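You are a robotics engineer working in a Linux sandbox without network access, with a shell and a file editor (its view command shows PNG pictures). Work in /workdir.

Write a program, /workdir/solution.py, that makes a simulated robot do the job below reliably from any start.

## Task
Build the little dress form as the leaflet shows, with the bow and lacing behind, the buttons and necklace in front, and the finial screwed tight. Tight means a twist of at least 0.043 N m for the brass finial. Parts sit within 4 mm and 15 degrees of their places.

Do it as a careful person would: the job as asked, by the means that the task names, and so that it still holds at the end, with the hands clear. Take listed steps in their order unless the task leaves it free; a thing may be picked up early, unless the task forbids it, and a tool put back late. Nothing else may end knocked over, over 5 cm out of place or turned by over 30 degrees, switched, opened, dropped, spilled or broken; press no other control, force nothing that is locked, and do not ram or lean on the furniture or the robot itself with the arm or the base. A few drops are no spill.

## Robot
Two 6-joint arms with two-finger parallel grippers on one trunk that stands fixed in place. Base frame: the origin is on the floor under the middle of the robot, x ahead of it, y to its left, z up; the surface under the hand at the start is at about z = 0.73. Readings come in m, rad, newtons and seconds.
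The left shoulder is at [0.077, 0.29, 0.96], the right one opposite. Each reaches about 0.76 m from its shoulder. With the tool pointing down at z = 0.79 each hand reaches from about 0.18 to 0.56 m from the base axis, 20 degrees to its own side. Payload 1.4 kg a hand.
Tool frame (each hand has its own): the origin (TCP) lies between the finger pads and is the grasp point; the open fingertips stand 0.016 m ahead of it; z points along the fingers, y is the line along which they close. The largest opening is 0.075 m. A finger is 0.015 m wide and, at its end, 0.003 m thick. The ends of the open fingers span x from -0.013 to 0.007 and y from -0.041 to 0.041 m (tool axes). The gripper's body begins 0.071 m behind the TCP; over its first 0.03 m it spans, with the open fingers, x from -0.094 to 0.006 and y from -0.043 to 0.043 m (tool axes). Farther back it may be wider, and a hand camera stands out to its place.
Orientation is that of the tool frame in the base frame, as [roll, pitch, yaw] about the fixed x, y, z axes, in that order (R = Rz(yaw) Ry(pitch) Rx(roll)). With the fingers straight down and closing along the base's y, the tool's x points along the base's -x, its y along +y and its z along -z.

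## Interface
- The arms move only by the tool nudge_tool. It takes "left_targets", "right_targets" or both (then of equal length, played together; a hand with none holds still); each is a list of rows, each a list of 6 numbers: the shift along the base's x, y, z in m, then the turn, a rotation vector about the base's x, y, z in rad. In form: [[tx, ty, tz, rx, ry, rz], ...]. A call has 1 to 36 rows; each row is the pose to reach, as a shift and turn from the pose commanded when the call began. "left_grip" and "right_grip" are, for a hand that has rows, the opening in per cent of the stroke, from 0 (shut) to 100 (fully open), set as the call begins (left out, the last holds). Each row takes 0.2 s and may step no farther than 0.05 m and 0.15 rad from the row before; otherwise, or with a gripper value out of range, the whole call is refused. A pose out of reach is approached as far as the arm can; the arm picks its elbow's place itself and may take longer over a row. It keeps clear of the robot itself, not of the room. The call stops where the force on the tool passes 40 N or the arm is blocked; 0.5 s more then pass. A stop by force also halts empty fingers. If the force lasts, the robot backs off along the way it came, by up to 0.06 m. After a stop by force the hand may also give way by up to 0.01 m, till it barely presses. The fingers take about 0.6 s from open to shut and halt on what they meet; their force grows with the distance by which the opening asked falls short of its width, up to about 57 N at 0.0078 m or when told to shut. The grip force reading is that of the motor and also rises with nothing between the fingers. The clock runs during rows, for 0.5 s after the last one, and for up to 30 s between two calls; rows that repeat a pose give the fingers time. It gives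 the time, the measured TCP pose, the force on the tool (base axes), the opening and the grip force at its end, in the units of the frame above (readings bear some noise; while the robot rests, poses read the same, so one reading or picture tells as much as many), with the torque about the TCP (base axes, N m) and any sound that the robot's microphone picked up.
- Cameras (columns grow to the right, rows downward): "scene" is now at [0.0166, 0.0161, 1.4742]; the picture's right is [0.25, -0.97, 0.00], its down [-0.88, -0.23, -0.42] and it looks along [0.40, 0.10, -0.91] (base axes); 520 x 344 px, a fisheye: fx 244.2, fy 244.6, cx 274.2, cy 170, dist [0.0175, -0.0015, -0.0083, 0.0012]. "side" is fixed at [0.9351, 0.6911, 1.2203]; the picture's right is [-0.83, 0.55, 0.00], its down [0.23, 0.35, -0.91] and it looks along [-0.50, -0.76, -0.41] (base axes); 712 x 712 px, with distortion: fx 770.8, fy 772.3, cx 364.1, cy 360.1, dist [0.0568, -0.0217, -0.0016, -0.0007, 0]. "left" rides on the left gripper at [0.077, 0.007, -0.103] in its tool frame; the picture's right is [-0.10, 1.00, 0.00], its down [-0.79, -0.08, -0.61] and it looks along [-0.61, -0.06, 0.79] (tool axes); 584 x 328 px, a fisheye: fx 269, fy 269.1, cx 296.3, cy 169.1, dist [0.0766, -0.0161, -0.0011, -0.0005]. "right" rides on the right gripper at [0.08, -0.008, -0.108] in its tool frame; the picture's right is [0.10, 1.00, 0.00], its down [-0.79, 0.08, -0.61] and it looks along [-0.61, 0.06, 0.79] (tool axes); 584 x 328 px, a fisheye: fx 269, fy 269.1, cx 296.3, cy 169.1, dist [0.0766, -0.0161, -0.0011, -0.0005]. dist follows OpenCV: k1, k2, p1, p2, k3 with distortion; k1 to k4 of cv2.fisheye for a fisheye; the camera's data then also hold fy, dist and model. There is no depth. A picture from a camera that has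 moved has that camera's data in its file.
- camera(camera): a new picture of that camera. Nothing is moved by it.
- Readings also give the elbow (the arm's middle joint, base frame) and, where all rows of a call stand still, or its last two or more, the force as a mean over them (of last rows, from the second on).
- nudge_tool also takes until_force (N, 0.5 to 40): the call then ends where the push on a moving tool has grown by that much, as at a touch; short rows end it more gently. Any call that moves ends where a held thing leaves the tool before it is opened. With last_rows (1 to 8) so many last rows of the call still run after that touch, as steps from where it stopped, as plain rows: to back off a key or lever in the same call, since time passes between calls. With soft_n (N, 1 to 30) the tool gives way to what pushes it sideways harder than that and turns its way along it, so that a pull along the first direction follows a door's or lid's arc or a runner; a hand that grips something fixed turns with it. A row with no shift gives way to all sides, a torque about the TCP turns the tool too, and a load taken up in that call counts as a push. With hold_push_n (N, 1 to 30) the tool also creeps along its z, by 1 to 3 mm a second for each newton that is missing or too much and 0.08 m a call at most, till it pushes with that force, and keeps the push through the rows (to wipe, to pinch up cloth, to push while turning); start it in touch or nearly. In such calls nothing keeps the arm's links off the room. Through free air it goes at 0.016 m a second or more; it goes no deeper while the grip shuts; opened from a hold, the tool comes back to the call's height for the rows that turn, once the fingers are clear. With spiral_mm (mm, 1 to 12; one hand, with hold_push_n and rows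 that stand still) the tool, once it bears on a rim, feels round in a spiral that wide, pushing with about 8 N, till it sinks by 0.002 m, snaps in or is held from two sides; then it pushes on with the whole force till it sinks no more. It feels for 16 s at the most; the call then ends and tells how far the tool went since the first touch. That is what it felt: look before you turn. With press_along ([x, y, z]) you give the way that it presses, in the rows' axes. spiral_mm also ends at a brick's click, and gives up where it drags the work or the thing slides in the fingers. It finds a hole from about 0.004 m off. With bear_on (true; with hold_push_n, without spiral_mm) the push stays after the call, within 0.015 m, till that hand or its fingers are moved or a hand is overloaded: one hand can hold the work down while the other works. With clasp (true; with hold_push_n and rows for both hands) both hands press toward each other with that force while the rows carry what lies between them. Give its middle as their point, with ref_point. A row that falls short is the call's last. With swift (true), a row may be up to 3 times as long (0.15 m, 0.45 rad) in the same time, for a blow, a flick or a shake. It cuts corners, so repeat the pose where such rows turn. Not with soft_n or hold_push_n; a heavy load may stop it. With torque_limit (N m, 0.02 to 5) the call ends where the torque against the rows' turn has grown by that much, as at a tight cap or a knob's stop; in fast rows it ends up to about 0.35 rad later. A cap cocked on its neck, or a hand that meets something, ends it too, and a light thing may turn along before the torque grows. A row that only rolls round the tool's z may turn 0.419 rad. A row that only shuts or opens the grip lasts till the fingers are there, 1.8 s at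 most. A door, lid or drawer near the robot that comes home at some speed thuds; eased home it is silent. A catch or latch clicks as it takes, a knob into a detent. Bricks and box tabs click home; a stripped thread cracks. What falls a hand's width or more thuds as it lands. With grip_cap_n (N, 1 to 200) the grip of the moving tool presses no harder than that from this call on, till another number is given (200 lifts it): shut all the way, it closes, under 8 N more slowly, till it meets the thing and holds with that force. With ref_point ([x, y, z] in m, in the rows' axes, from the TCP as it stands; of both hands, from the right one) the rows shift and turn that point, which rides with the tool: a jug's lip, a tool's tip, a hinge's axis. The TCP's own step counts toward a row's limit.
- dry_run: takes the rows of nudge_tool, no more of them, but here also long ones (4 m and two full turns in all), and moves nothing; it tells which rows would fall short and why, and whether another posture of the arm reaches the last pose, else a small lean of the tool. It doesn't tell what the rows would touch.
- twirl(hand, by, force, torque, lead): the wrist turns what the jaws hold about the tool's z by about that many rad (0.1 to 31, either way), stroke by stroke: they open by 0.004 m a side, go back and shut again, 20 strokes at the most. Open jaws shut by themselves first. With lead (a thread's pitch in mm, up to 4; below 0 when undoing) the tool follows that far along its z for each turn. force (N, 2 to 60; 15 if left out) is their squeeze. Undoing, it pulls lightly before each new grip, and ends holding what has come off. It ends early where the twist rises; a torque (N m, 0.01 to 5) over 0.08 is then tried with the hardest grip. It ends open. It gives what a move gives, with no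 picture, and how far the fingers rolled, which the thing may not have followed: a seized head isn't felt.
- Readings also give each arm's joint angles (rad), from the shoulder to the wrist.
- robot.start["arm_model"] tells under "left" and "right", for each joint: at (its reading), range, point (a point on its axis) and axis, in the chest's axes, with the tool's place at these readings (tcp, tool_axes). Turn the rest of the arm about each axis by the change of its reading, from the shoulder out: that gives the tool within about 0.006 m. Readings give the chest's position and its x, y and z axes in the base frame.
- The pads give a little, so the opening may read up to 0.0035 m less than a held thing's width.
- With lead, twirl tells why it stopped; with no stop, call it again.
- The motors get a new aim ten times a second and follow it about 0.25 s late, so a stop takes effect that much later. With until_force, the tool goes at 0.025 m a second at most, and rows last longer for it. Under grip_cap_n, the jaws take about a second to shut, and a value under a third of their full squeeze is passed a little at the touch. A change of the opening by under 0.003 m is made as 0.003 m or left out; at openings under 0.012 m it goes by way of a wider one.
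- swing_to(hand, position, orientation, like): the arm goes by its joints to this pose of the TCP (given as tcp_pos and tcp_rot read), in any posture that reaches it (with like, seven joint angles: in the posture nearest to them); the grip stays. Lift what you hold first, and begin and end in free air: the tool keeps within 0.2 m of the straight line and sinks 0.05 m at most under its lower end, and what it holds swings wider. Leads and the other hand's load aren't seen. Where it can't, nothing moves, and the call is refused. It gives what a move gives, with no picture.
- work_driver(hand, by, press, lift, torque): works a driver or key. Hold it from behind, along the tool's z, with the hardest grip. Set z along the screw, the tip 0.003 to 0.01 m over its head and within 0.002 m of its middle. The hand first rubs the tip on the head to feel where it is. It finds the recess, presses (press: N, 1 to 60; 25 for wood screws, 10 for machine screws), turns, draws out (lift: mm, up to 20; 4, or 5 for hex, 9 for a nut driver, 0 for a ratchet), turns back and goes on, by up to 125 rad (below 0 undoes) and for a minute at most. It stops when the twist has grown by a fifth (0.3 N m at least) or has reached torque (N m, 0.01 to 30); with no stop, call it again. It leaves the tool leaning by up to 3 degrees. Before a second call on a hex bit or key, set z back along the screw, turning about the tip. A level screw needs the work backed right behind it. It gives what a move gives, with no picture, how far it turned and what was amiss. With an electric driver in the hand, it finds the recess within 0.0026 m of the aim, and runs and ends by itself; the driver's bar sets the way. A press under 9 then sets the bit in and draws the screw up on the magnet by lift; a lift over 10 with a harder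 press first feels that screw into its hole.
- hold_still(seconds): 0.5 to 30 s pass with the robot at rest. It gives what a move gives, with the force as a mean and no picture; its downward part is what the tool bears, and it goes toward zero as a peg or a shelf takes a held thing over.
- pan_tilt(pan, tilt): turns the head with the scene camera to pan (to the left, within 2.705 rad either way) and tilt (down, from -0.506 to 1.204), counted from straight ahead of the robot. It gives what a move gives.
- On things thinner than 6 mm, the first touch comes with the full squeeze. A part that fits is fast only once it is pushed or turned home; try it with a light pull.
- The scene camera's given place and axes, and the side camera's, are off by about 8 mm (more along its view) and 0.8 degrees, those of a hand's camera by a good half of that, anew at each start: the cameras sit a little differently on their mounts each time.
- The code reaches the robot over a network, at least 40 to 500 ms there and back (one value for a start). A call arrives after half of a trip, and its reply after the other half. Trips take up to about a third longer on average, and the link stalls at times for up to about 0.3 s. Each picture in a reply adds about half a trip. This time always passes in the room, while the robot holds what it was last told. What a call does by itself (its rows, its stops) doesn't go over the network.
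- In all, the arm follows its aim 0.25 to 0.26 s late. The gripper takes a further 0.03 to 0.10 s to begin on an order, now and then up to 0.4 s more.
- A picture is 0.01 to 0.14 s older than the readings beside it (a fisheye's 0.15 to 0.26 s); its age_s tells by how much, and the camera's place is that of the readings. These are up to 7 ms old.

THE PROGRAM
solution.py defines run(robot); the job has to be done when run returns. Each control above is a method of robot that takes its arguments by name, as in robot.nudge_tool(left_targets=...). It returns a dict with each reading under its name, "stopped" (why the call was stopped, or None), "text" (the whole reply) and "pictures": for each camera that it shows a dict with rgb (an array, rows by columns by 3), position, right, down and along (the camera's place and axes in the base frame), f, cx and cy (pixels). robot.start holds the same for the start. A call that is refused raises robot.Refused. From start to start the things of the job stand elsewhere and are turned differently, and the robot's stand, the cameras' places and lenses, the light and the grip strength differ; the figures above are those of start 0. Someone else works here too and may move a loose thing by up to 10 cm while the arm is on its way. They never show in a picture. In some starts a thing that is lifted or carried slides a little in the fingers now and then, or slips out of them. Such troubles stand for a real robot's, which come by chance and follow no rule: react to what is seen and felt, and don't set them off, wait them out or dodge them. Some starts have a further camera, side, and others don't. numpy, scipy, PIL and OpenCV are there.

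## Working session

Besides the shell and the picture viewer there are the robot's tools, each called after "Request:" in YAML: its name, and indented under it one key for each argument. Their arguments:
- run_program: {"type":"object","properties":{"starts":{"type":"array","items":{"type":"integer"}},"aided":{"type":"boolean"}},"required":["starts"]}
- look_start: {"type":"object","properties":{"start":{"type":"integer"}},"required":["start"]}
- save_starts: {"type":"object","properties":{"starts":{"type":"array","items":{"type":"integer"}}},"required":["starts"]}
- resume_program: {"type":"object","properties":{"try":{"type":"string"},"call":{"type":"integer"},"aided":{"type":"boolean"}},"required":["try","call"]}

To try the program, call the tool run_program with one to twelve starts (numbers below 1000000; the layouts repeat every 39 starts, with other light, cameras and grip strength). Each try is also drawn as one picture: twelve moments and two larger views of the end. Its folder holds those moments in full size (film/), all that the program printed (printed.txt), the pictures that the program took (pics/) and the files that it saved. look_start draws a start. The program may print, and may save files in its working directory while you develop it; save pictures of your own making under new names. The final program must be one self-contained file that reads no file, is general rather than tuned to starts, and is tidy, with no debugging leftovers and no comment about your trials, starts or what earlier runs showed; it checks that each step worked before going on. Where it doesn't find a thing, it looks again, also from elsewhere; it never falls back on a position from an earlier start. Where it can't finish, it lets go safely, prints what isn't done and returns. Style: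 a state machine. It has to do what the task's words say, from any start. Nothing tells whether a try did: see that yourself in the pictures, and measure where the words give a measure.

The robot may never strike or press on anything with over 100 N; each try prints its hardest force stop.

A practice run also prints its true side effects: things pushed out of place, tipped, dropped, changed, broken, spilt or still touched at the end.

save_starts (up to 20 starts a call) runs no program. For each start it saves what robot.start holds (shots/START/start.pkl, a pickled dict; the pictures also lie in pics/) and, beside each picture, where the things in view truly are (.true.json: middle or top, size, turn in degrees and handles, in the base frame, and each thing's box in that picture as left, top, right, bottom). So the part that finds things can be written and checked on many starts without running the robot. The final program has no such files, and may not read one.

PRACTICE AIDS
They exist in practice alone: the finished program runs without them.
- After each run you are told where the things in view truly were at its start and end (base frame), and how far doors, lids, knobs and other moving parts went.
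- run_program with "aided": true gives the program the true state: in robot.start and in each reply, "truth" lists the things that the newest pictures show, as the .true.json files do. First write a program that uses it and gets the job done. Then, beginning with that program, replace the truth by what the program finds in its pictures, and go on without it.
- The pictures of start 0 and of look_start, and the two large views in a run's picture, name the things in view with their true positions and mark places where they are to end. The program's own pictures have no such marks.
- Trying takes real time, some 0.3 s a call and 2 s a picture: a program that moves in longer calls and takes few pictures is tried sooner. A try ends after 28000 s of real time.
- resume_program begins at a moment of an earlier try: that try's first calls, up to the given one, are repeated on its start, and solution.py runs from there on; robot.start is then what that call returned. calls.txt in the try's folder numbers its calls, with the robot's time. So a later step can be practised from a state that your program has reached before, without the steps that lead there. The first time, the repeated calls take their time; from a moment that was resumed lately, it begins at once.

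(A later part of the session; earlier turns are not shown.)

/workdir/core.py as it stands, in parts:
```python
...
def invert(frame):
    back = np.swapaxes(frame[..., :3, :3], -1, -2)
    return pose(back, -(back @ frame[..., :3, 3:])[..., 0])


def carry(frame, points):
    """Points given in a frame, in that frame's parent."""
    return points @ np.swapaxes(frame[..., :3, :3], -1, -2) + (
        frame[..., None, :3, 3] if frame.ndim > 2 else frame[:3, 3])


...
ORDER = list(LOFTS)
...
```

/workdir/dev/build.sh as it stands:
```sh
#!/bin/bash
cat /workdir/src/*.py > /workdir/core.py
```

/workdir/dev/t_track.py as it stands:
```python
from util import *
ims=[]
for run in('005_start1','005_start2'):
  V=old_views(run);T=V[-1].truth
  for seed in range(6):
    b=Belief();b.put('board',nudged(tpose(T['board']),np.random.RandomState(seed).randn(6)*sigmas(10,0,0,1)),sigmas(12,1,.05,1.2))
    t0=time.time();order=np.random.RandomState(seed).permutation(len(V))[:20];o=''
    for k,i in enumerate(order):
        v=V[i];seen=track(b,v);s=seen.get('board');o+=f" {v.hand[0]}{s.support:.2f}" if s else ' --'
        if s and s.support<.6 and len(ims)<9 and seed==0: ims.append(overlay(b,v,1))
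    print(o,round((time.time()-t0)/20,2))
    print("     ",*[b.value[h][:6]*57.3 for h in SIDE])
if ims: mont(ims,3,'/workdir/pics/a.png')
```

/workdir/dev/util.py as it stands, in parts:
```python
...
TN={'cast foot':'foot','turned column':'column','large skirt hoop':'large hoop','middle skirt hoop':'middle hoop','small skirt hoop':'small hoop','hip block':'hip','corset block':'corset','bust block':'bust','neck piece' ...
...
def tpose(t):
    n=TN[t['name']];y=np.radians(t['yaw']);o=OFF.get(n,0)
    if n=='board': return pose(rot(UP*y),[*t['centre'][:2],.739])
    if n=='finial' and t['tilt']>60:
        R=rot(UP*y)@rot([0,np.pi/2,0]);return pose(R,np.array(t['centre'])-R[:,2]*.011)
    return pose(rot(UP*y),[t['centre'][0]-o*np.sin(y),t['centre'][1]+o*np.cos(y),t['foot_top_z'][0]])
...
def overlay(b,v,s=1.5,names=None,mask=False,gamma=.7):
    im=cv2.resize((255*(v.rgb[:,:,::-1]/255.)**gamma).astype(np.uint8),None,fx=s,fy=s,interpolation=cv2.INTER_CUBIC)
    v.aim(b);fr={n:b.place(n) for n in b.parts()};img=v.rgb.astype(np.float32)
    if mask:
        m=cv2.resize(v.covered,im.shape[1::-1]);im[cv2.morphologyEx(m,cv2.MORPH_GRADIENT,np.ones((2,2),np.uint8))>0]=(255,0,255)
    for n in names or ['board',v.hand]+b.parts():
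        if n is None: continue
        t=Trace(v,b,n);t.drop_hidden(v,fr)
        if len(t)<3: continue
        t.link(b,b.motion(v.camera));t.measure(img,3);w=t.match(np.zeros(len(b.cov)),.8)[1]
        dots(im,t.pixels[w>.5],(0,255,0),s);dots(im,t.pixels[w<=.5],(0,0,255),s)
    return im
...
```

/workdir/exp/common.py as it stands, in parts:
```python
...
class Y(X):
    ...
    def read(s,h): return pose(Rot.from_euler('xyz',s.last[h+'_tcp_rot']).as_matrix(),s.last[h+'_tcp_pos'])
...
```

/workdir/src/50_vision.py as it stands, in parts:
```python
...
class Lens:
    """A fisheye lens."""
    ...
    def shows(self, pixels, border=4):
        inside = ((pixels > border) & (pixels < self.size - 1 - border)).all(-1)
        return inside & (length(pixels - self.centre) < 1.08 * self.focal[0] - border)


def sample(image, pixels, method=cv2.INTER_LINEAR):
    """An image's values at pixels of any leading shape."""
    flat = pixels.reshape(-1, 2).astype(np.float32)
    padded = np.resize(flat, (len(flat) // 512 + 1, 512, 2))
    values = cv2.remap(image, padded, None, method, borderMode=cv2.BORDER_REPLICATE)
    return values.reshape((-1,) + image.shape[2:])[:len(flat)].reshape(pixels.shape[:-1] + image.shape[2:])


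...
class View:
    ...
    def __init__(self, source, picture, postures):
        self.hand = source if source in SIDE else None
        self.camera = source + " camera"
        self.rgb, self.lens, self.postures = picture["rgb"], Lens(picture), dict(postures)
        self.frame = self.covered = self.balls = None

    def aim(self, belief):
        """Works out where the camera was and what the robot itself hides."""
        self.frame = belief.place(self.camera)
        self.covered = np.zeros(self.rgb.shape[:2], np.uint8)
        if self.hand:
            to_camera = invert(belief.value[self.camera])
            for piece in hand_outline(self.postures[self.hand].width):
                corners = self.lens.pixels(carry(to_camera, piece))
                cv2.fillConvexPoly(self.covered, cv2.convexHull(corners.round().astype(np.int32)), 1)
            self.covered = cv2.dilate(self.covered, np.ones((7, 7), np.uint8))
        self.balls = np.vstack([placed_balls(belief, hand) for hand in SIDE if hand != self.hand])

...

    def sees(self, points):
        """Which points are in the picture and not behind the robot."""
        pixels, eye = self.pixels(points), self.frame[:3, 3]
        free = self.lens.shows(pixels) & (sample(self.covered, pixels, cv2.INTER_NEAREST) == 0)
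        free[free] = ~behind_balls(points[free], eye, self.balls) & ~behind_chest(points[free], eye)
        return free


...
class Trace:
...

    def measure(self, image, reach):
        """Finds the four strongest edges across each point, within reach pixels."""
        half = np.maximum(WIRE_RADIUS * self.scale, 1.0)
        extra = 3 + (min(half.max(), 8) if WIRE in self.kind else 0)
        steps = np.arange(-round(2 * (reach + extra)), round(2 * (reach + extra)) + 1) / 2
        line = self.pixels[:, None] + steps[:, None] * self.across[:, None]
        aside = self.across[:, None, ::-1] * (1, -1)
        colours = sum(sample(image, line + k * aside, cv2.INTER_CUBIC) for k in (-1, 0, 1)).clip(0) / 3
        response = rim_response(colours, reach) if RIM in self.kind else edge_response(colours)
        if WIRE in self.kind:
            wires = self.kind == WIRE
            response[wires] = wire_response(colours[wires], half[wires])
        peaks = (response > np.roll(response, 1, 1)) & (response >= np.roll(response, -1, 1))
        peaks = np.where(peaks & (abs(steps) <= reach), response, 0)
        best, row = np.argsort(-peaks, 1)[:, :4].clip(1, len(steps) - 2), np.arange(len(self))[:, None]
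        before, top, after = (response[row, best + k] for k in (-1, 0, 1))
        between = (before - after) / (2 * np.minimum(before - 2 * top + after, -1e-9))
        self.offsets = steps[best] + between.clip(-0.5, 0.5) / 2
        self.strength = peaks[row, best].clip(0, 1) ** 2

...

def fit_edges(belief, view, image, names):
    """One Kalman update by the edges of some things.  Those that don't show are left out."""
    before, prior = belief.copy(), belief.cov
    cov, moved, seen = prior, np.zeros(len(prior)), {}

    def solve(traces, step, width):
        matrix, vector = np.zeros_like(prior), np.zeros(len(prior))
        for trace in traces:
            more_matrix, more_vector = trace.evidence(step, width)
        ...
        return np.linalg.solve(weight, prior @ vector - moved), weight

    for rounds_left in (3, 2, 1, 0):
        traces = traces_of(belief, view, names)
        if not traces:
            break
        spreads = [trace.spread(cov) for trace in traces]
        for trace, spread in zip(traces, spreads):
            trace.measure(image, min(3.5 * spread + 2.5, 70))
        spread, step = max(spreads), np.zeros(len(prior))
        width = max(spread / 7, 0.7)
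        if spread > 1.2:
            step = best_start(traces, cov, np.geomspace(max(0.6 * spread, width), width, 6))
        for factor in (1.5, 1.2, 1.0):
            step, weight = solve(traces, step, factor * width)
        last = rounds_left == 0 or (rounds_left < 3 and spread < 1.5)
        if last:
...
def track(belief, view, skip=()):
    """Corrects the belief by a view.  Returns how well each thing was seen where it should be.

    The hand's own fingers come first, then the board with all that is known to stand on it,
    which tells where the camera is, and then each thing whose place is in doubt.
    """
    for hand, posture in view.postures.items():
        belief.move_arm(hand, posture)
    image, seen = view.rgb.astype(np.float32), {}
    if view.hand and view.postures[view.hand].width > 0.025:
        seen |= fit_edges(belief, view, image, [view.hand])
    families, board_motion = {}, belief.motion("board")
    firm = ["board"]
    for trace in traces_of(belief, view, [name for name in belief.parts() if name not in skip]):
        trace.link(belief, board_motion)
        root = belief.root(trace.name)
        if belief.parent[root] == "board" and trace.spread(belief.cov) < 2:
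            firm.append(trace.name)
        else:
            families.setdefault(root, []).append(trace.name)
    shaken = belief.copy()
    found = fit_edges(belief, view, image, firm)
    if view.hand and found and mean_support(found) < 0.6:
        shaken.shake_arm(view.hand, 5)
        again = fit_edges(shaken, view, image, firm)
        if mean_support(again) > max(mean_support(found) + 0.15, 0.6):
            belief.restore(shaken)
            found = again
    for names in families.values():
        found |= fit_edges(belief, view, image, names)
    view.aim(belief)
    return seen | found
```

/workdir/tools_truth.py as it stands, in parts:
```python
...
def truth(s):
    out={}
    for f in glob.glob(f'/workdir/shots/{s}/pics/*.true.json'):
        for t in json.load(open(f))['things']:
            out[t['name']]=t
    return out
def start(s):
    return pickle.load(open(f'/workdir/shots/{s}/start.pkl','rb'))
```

View /workdir/pics/a.png

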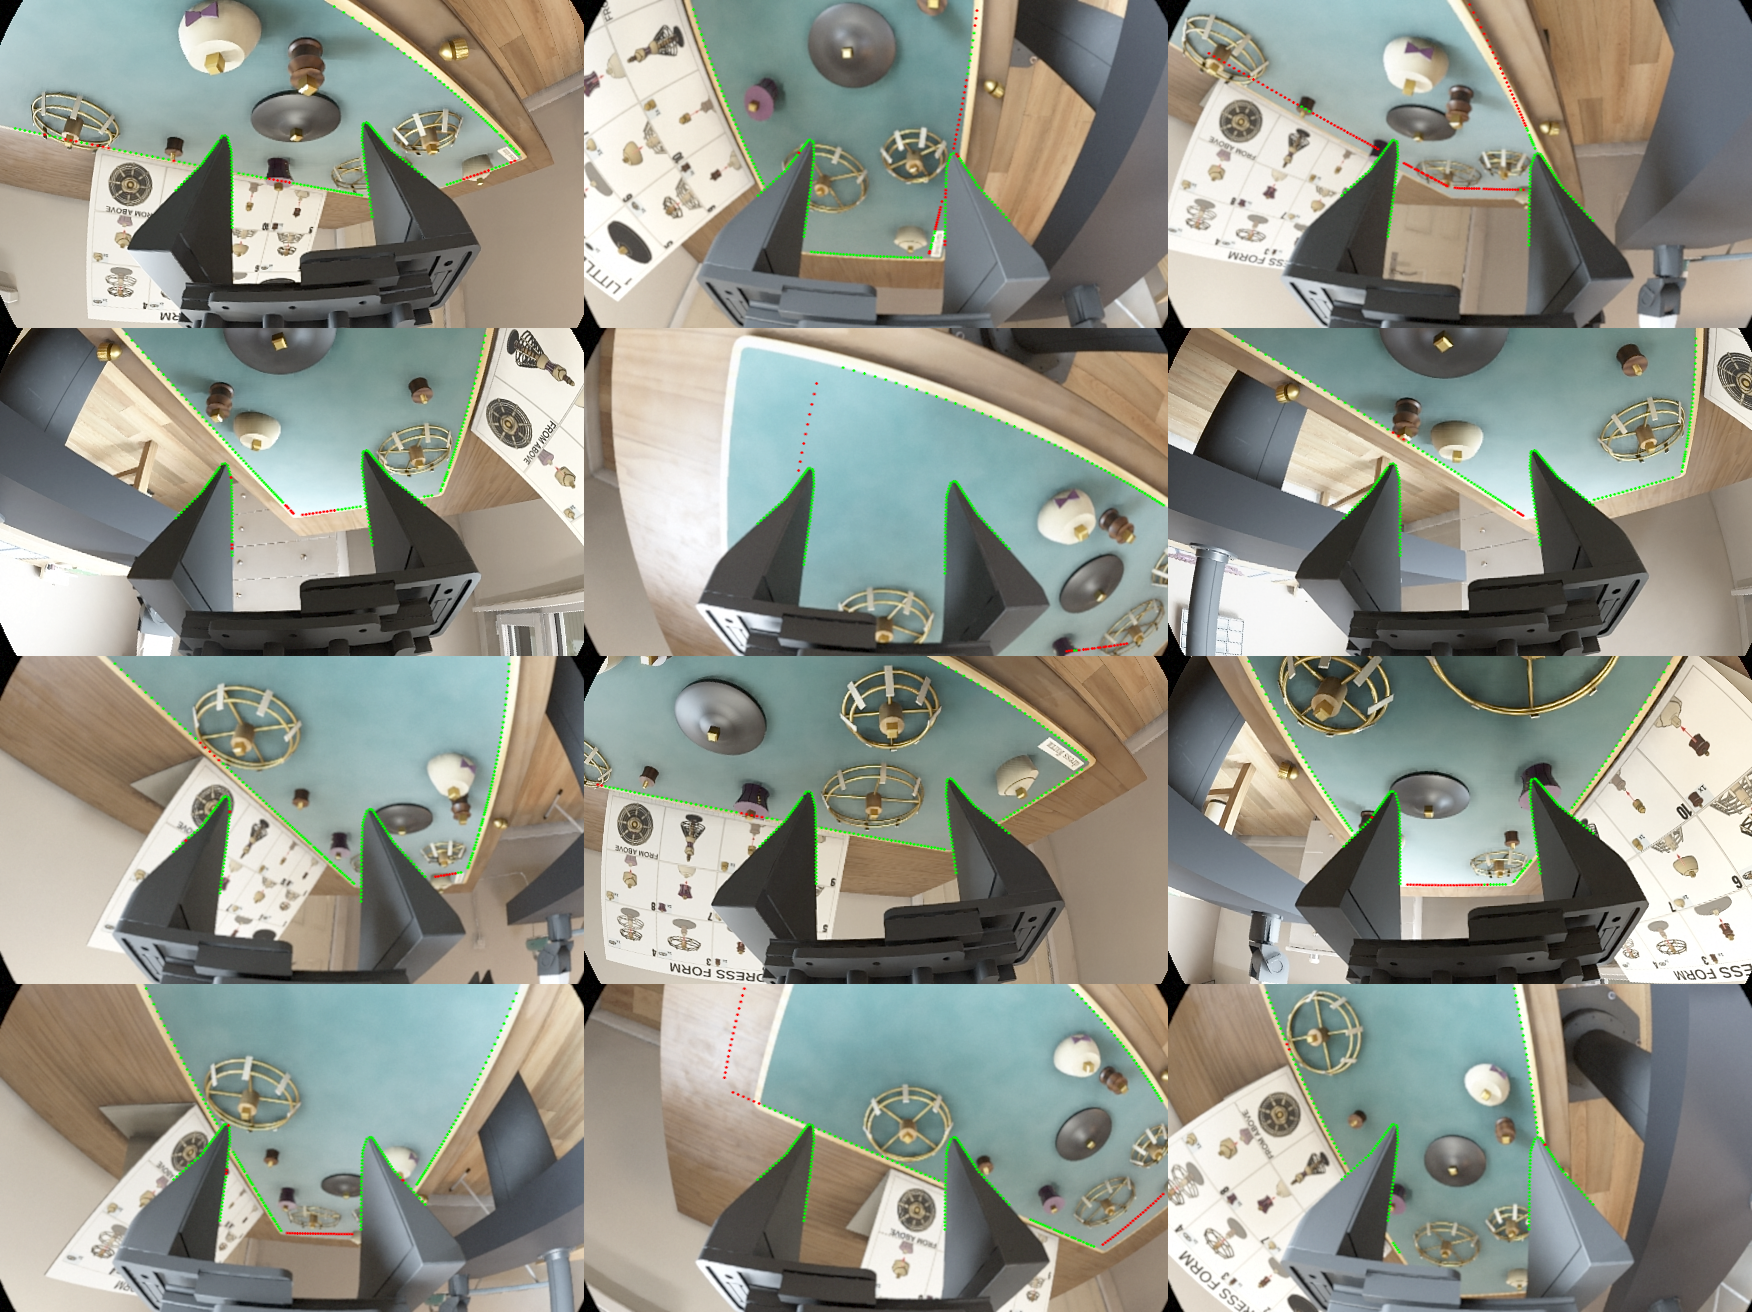

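```bash
cd /workdir/dev; python - <<'E'
p='/workdir/src/50_vision.py';s=open(p).read()
s=s.replace('''    def measure(self, image, reach):''','''    def measure(self, view, reach):''')
s=s.replace('''sum(sample(image, line + k * aside, cv2.INTER_CUBIC) for k in (-1, 0, 1)).clip(0) / 3''','''sum(sample(view.image, line + k * aside, cv2.INTER_CUBIC) for k in (-1, 0, 1)).clip(0) / 3''')
s=s.replace('''        peaks = np.where(peaks & (abs(steps) <= reach), response, 0)
''','''        peaks = np.where(peaks & (abs(steps) <= reach) & (self.own | view.shows(line)), response, 0)
''')
s=s.replace('''        self.rgb, self.lens, self.postures = picture["rgb"], Lens(picture), dict(postures)
''','''        self.image, self.lens = picture["rgb"].astype(np.float32), Lens(picture)
        self.postures = dict(postures)
''').replace("self.covered = np.zeros(self.rgb.shape[:2], np.uint8)","self.covered = np.zeros(self.image.shape[:2], np.uint8)")
s=s.replace('''    def sees(self, points):
        """Which points are in the picture and not behind the robot."""
        pixels, eye = self.pixels(points), self.frame[:3, 3]
        free = self.lens.shows(pixels) & (sample(self.covered, pixels, cv2.INTER_NEAREST) == 0)
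''','''    def shows(self, pixels):
        return self.lens.shows(pixels) & (sample(self.covered, pixels, cv2.INTER_NEAREST) == 0)

    def sees(self, points):
        """Which points are in the picture and not behind the robot."""
        free, eye = self.shows(self.pixels(points)), self.frame[:3, 3]
''')
s=s.replace("def fit_edges(belief, view, image, names)","def fit_edges(belief, view, names)").replace("trace.measure(image, ","trace.measure(view, ")
s=s.replace("fit_edges(belief, view, image, ","fit_edges(belief, view, ").replace("fit_edges(shaken, view, image, ","fit_edges(shaken, view, ")
s=s.replace("    image, seen = view.rgb.astype(np.float32), {}\n","    seen = {}\n")
open(p,'w').write(s)
p='/workdir/dev/util.py';s=open(p).read()
s=s.replace("v.rgb[:,:,::-1]","v.image[:,:,::-1]").replace(";img=v.rgb.astype(np.float32)","").replace("t.measure(img,3)","t.measure(v,3)")
open(p,'w').write(s)
E
export OMP_NUM_THREADS=1 OPENBLAS_NUM_THREADS=1; bash build.sh; python t_track.py; cat t_kin.py; cat ../tools_truth.py ../mont.py; sed -n 1,80p ../exp/common.py
```

```text
 r0.96 r0.98 l0.99 r0.99 r0.95 l0.84 r0.80 l0.95 r0.71 l0.88 l0.95 r0.98 r0.99 l0.90 r0.90 l1.00 l0.82 l1.00 l1.00 r0.96 0.04
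      [ 0.17  0.12 -0.22 -0.42  1.27  3.22] [ 0.31 -0.05 -1.08 -4.83  1.54  2.15]
 r0.85 l1.00 r0.91 l0.95 l0.86 r0.96 l1.00 l0.95 r0.90 l0.95 l0.97 r0.99 r0.87 l0.62 r0.99 l0.94 r0.74 l0.96 r0.72 l0.98 0.03
      [ 0.41  0.32 -0.51 -0.22  1.21  2.95] [ 0.05  0.12 -0.88 -5.    1.64  2.36]
 l0.80 r0.77 r0.62 l0.88 r0.68 l0.90 l0.64 l0.95 l0.99 r0.87 l0.93 l0.92 r0.63 l0.79 r0.73 l0.97 r0.62 r0.77 r0.68 l0.99 0.04
      [-0.39  0.15 -0.   -0.57  1.36  3.51] [-0.82 -0.72 -0.7  -6.35 -2.07 -1.12]
 r0.83 r1.00 l0.99 r0.99 r0.92 r0.90 r0.99 l0.64 r0.99 l1.00 l0.97 l1.00 r0.82 l0.81 r0.94 r0.98 r0.66 l0.92 r0.94 l0.86 0.03
      [ 0.04 -0.36 -0.53  0.43  1.24  2.83] [ 0.38  0.01 -0.57 -5.52  1.66  2.46]
 r0.92 l0.94 l0.79 r0.80 r0.66 r0.97 r0.66 r0.95 l0.88 l0.84 r0.80 r0.80 l1.00 l0.88 l0.95 r0.70 r0.83 r0.81 r0.99 r0.72 0.04
      [ 1.61 -0.03 -0.16 -0.18  1.19  3.22] [ 0.9  -2.8   1.51 -4.66  2.03  4.47]
 l0.94 r0.76 l0.98 r0.91 l0.84 r0.90 r0.95 r0.70 l1.00 r0.77 l0.97 l0.95 r0.96 l0.92 l0.90 r0.99 r0.99 l0.95 r0.80 l0.68 0.04
      [-0.05  0.13 -0.8   0.29  1.23  3.22] [ 0.57 -0.19 -0.77 -4.98  1.69  2.24]
 r1.00 r1.00 l0.87 r0.96 r0.99 l0.57 r0.99 l0.62 r0.62 l0.62 l0.78 r0.84 r0.48 l0.80 r1.00 l0.94 l0.89 l0.57 l0.74 r1.00 0.06
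      [-0.04 -0.47  0.31  0.83 -0.23  0.18] [-0.21 -0.55  0.2   2.19  0.84 -0.38]
 r0.57 l0.93 r0.75 l0.83 l0.74 r1.00 l0.94 l0.95 r1.00 l0.62 l0.67 r0.47 r0.92 l0.80 r0.96 l0.75 r0.99 l0.78 r0.62 l1.00 0.06
      [ 0.12 -0.1  -0.11  1.06 -0.33  0.01] [-0.37 -0.47  0.47  1.7   0.98 -0.49]
 l0.67 r1.00 r0.99 l0.63 r0.84 l0.40 l0.62 l0.74 l0.88 r0.97 l0.57 l0.86 r0.97 l0.80 r0.75 l0.68 r0.92 r0.83 r1.00 l0.75 0.05
      [-0.15 -0.16  0.08  0.96 -0.08  0.18] [-0.23 -0.07 -0.12  2.06  0.84 -0.69]
 r0.65 r0.81 l0.91 r0.96 r0.73 r0.65 r0.46 l0.81 r1.00 l1.00 l0.76 l0.75 r0.75 l0.90 r1.00 r0.91 r0.92 l0.88 r0.96 l0.73 0.05
      [-0.23 -0.06 -0.26  1.25 -0.36  0.09] [ 0.05 -0.45  0.21  1.99  0.92 -0.4 ]
 r0.97 l0.84 l0.81 r0.97 r0.99 r1.00 r0.56 r0.96 l0.74 l0.58 r0.96 r1.00 l0.75 l0.86 l0.75 r0.75 r0.64 r0.99 r0.79 r0.92 0.05
      [-0.06 -0.46  0.29  1.01 -0.42 -0.05] [-0.15 -0.12 -0.15  2.16  0.85 -0.37]
 l0.75 r1.00 l1.00 r0.74 l0.57 r1.00 r0.97 r0.61 l0.74 r0.92 l0.68 l0.82 r1.00 l0.89 l0.40 r0.84 r0.96 l0.75 r0.82 l0.88 0.06
      [-0.55 -0.55  0.06  1.25 -0.27  0.21] [ 0.04 -0.26 -0.22  2.41  0.92 -0.66]
import sys; sys.path.insert(0,'/workdir')
from core import *
import ba0, vis0, pickle
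from mont import mont
for sd in (1,-1):
    q=np.array([0.3,0.3,1.4,0.9,1.3,0.5])+np.random.randn(6)*.2
    T,A,P,tau=ba0.fk(sd,q);c=forward(sd,q)
    print(abs(T-c.tool).max(),abs(A-c.axes).max(),abs(inverse(sd,c.tool)-q).max(),tau.round(2),gravity_torques(c).round(2))
L=pickle.load(open('/workdir/runs/018_start2/log.pkl','rb'))
cal={h:pickle.load(open(f'/tmp/cal_005_start2_{h}.pkl','rb')) for h in SIDE}
ims=[];n=0
for name,k,r in L:
    if 't' in r: last=r
    if name=='camera':
        if n in (1,7,13,15):
            c=r['pictures']['side'];im=(255*(c['rgb'][:,:,::-1]/255.)**.6).astype(np.uint8);C=vis0.campose(c)
            for h,sd in SIDE.items():
                o=cal[h];q=np.array(last[h+'_joint angles'])[JOINTS_READ];q=q+o['off']+o['comp']*gravity_torques(forward(sd,q))
                p,rad=arm_balls(sd,q,hand_balls(last[h+'_width']));pc=carry(invert(C),p+o['bt']);uv=vis0.proj(c,pc)
                for u,rr,z in zip(uv,rad,pc[:,2]): cv2.circle(im,tuple(u.astype(int)),int(rr/z*c['f']),(0,255,0) if h=='right' else (255,100,0),1,cv2.LINE_AA)
            B=np.array([(x,y,z) for x in (-.1,.13) for y in (-.4,.4) for z in (.85,.89)]);uv=vis0.proj(c,carry(invert(C),B))
            for i in range(8):
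                for j in (1,2,4):
                    if i^j>i: cv2.line(im,tuple(uv[i].astype(int)),tuple(uv[i^j].astype(int)),(0,0,255),1)
            ims.append(im)
        n+=1
mont(ims,2,'/workdir/pics/a.png',1.1)
import json,glob,pickle,numpy as np
def truth(s):
    out={}
    for f in glob.glob(f'/workdir/shots/{s}/pics/*.true.json'):
        for t in json.load(open(f))['things']:
            out[t['name']]=t
    return out
def start(s):
    return pickle.load(open(f'/workdir/shots/{s}/start.pkl','rb'))
import cv2,sys,numpy as np,glob
def mont(ims,cols,out,scale=1.0,labels=None):
    L=[]
    H=max(i.shape[0] for i in ims);W=max(i.shape[1] for i in ims)
    for k,im in enumerate(ims):
        c=np.zeros((H,W,3),np.uint8);c[:im.shape[0],:im.shape[1]]=im if im.ndim==3 else im[...,None]
        if scale!=1: c=cv2.resize(c,None,fx=scale,fy=scale,interpolation=cv2.INTER_CUBIC if scale>1 else cv2.INTER_AREA)
        if labels: cv2.putText(c,str(labels[k]),(4,16),0,0.5,(0,255,255),1,cv2.LINE_AA)
        L.append(c)
    while len(L)%cols: L.append(L[0]*0)
    cv2.imwrite(out,np.vstack([np.hstack(L[i:i+cols]) for i in range(0,len(L),cols)]))
if __name__=='__main__':
    fs=sys.argv[4:]
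    mont([cv2.imread(f) for f in fs],int(sys.argv[2]),sys.argv[1],float(sys.argv[3]),[f.split('/')[-1] for f in fs])
import numpy as np, pickle, time, sys
sys.path.insert(0,'/workdir')
from scipy.spatial.transform import Rotation as Rot
from kin1 import ik, ok, toolR
class X:
    def __init__(s,robot):
        s.robot=robot; s.LOG=[('start',{},robot.start)]; s.last=robot.start
        s.T={t['name']:t for t in robot.start.get('truth',[])}
    def call(s,name,quiet=True,**k):
        try: r=getattr(s.robot,name)(**k)
        except s.robot.Refused as e:
            print('refused',name,e); return None
        if r.get('stopped') or not quiet: print(name,r.get('t'),r.get('stopped'))
        s.LOG.append((name,k,r))
        if 't' in r: s.last=r
        return r
    def swing(s,h,p,R):
        return s.call('swing_to',hand=h,position=list(map(float,p)),orientation=Rot.from_matrix(R).as_euler('xyz').tolist())
    def save(s): pickle.dump(s.LOG,open('log.pkl','wb'))
from ba0 import fk, mount
from vis0 import pose, inv, rot, rz, app, tpose, diff
SD={'left':1,'right':-1}
class Y(X):
    def __init__(s,robot,run):
        X.__init__(s,robot); s.cal={h:pickle.load(open(f'/tmp/cal_{run}_{h}.pkl','rb')) for h in SD}; s.cmd={h:s.read(h) for h in SD}
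    def read(s,h): return pose(Rot.from_euler('xyz',s.last[h+'_tcp_rot']).as_matrix(),s.last[h+'_tcp_pos'])
    def nominal(s,h,T):
        o=s.cal[h];q=ik(SD[h],T[:3,3]-o['bt'],T[:3,:3])
        if q is None: return None
        tau=fk(SD[h],q)[3];q=q-o['off']-o['comp']*tau-o['gs']*np.tanh(tau/.05)
        return fk(SD[h],q)[0] if ok(q,0.02) else None
    def true(s,h):
        T=s.read(h);o=s.cal[h];q=ik(SD[h],T[:3,3],T[:3,:3]);tau=fk(SD[h],q)[3]
        return pose(p=o['bt'])@fk(SD[h],q+o['off']+o['comp']*tau+o['gs']*np.tanh(tau/.05))[0]
    def go(s,h,T):
        N=s.nominal(h,T)
        if N is None: print('unreachable',h,T[:3,3]); return None
        r=s.swing(h,N[:3,3],N[:3,:3])
        if r: s.cmd[h]=N
        return r
    def rows(s,h,Ns,**k):
        C=s.cmd[h];rows=[np.r_[N[:3,3]-C[:3,3],Rot.from_matrix(N[:3,:3]@C[:3,:3].T).as_rotvec()].tolist() for N in Ns]
        if 'grip' in k: k[h+'_grip']=k.pop('grip')
        r=s.call('nudge_tool',**{h+'_targets':rows},**k)
        if r: s.cmd[h]=Ns[-1] if not r['stopped'] else s.read(h)
        return r
    def line(s,h,T,ds=.02,da=.1,**k):
        N=s.nominal(h,T)
        if N is None: print('unreachable',h,T[:3,3]); return None
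        C=s.cmd[h];d=N[:3,3]-C[:3,3];w=Rot.from_matrix(N[:3,:3]@C[:3,:3].T).as_rotvec()
        n=min(36,int(max(np.linalg.norm(d)/ds,np.linalg.norm(w)/da))+1)
        return s.rows(h,[pose(rot(w*t)@C[:3,:3],C[:3,3]+d*t) for t in np.arange(1,n+1)/n],**k)
    def grip(s,h,g,**k): return s.rows(h,[s.cmd[h]],grip=g,**k)
    def err(s,h,T):
        A=s.true(h);return np.r_[(A[:3,3]-T[:3,3])*1000,np.degrees(Rot.from_matrix(A[:3,:3]@T[:3,:3].T).as_rotvec())].round(2)
    def pic(s,h,tag=''):
        r=s.call('camera',camera=h);r['tag']=tag;return r
def TP(p,az,tilt): return pose(toolR(np.radians(az),np.radians(tilt)),p)
np.set_printoptions(precision=4,suppress=True,linewidth=170)
def tr(r,*ns):
    return [(t['name'][:9],t['centre'],t['yaw'],t['tilt']) for t in r.get('truth',[]) if any(n in t['name'] for n in ns)]
def see(x,cam,tag,*ns):
    r=x.pic(cam,tag)
    for t in r.get('truth',[]): x.T[t['name']]=t
    if ns: print(tag,tr(r,*ns))
    return r
from kin1 import LO,HI
ORDER=['cast foot','turned column','large skirt hoop','middle skirt hoop','small skirt hoop','hip block','corset block','bust block','neck piece']
def margin(h,T):
    q=ik(SD[h],T[:3,3],T[:3,:3])
    if q is None: return -1
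    return min((q-LO).min(),(HI-q).min(),q[2]-.65)
def up(T,d):
    U=T.copy();U[2,3]+=d;return U
```

```bash
cd /workdir/dev; cat > t_lay.py <<'E'
from util import *
from tools_truth import truth,start
import collections
names=collections.Counter();L=[];P={n:[] for n in ORDER}
for s in range(39):
    T=truth(s);names.update(T.keys());B=tpose(T['teal project board'])
    for k,t in T.items():
        if k not in TN: L.append((k,carry(invert(B),np.array(t['centre'])).round(3).tolist(),round(t['yaw']-T['teal project board']['yaw']),t['size']))
        elif TN[k]!='board': P[TN[k]].append(np.r_[carry(invert(B),np.array(t['centre'])),t['centre'][0],t['tilt']])
print(names)
for l in L[:12]: print(l)
for n,p in P.items(): p=np.array(p);print(n,len(p),p.min(0)*[1000,1000,1000,1000,1],p.max(0)*[1000,1000,1000,1000,1])
s=start(3);print([k for k in s]);print(s['head pan, tilt'],s['left_tcp_pos'],s['right_tcp_pos'])
print(np.array([np.r_[start(i)['left_tcp_pos'],start(i)['right_tcp_pos'],start(i)['left_width'],start(i)['right_width'],start(i)['chest position']] for i in range(0,39,3)]))
E
python t_lay.py
```

```text
Traceback (most recent call last):
  File "/workdir/dev/t_lay.py", line 6, in <module>
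    T=truth(s);names.update(T.keys());B=tpose(T['teal project board'])
                                              ~^^^^^^^^^^^^^^^^^^^^^^
KeyError: 'teal project board'
```

```bash
cd /workdir/dev; sed -i "s/T=truth(s);names.update(T.keys());/T=truth(s);names.update(T.keys())\n    if 'teal project board' not in T: continue\n    /" t_lay.py; python t_lay.py
```

```text
Counter({'cast foot': 39, 'turned column': 39, 'large skirt hoop': 39, 'middle skirt hoop': 39, 'small skirt hoop': 39, 'hip block': 39, 'corset block': 39, 'bust block': 39, 'neck piece': 39, 'brass finial': 39, 'teal project board': 38, 'dress form leaflet': 33})
('dress form leaflet', [0.0, 0.27, 0.124], 0, [0.42, 0.193, 0.265])
('dress form leaflet', [0.002, 0.274, 0.124], 0, [0.42, 0.193, 0.265])
('dress form leaflet', [-0.035, 0.277, 0.124], -1, [0.42, 0.193, 0.265])
('dress form leaflet', [-0.058, 0.286, 0.124], 0, [0.42, 0.193, 0.265])
('dress form leaflet', [0.021, 0.276, 0.124], 0, [0.42, 0.193, 0.265])
('dress form leaflet', [0.001, 0.269, 0.124], 0, [0.42, 0.193, 0.265])
('dress form leaflet', [0.003, 0.281, 0.124], 2, [0.42, 0.193, 0.265])
('dress form leaflet', [0.008, 0.288, 0.124], 0, [0.42, 0.193, 0.265])
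('dress form leaflet', [-0.026, 0.277, 0.124], 1, [0.42, 0.193, 0.265])
('dress form leaflet', [-0.008, 0.275, 0.124], 1, [0.42, 0.193, 0.265])
('dress form leaflet', [0.023, 0.281, 0.124], 0, [0.42, 0.193, 0.265])
('dress form leaflet', [-0.001, 0.269, 0.124], 0, [0.42, 0.193, 0.265])
foot 38 [ -0.71 -30.41  13.   363.     0.  ] [  0.71 -29.    13.   509.     0.  ]
column 38 [-150.   -190.92   12.    202.      0.  ] [183.85 -41.01  20.   463.     0.  ]
large hoop 38 [-195.87   38.61   16.    476.      0.  ] [-193.75   41.72   16.    697.      0.  ]
middle hoop 38 [151.32  -2.83  16.   279.     0.  ] [241.12  96.17  16.   540.     0.  ]
small hoop 38 [-273.65 -158.39   16.    290.      0.  ] [ 18.   -93.56  16.   554.     0.  ]
hip 38 [  -6.36 -183.14   15.    205.      0.  ] [201.53 -20.51  19.   393.    21.  ]
corset 38 [-46.67 -69.3   21.   323.     0.  ] [101.12  83.55  21.   621.     0.  ]
bust 38 [-354.97 -181.     18.    269.      0.  ] [-228.    -30.41   22.    725.     18.  ]
neck 38 [ 54.45 -64.42  13.   306.     0.  ] [128.69 129.4   13.   570.     0.  ]
finial 38 [-178.19 -190.92   -1.    257.      0.  ] [ -17.68 -102.53   11.    468.     98.  ]
['stopped', 'text', 't', 'left_tcp_pos', 'left_tcp_rot', 'left_ft_force', 'left_wrist_torque', 'left_width', 'left_finger_force', 'left_joint angles', 'left_elbow', 'right_tcp_pos', 'right_tcp_rot', 'right_ft_force', 'right_wrist_torque', 'right_width', 'right_finger_force', 'right_joint angles', 'right_elbow', 'chest position', 'chest axes', 'head pan, tilt', 'pictures', 'arm_model']
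[0.281, 0.991] [0.3179, 0.104, 0.9593] [0.3059, -0.1339, 0.9591]
[[ 0.31  0.12  0.96  0.31 -0.13  0.96  0.07  0.07  0.   -0.    0.96]
 [ 0.32  0.1   0.96  0.31 -0.13  0.96  0.07  0.07 -0.    0.    0.96]
 [ 0.28  0.44  0.99  0.24 -0.48  0.99  0.07  0.07  0.    0.    0.96]
 [ 0.32  0.11  0.98  0.31 -0.12  0.96  0.07  0.07 -0.    0.    0.96]
 [ 0.3   0.14  0.98  0.31 -0.12  0.99  0.07  0.07 -0.   -0.    0.96]
 [ 0.27  0.05  0.99  0.33 -0.27  0.96  0.07  0.07  0.   -0.    0.96]
 [ 0.31  0.13  0.99  0.29 -0.16  0.99  0.07  0.07 -0.   -0.    0.96]
 [ 0.32  0.11  0.96  0.3  -0.14  1.01  0.07  0.07  0.    0.    0.96]
 [ 0.3   0.14  1.01  0.3  -0.14  0.96  0.07  0.07  0.   -0.    0.96]
 [ 0.31  0.13  0.96  0.34 -0.2   0.98  0.07  0.07 -0.    0.    0.96]
 [ 0.26  0.07  1.    0.32 -0.23  1.    0.07  0.07 -0.    0.    0.96]
 [ 0.32  0.1   0.96  0.31 -0.13  0.96  0.08  0.08 -0.   -0.    0.96]
 [ 0.33  0.22  1.    0.33 -0.08  0.96  0.07  0.07  0.    0.    0.96]]
```

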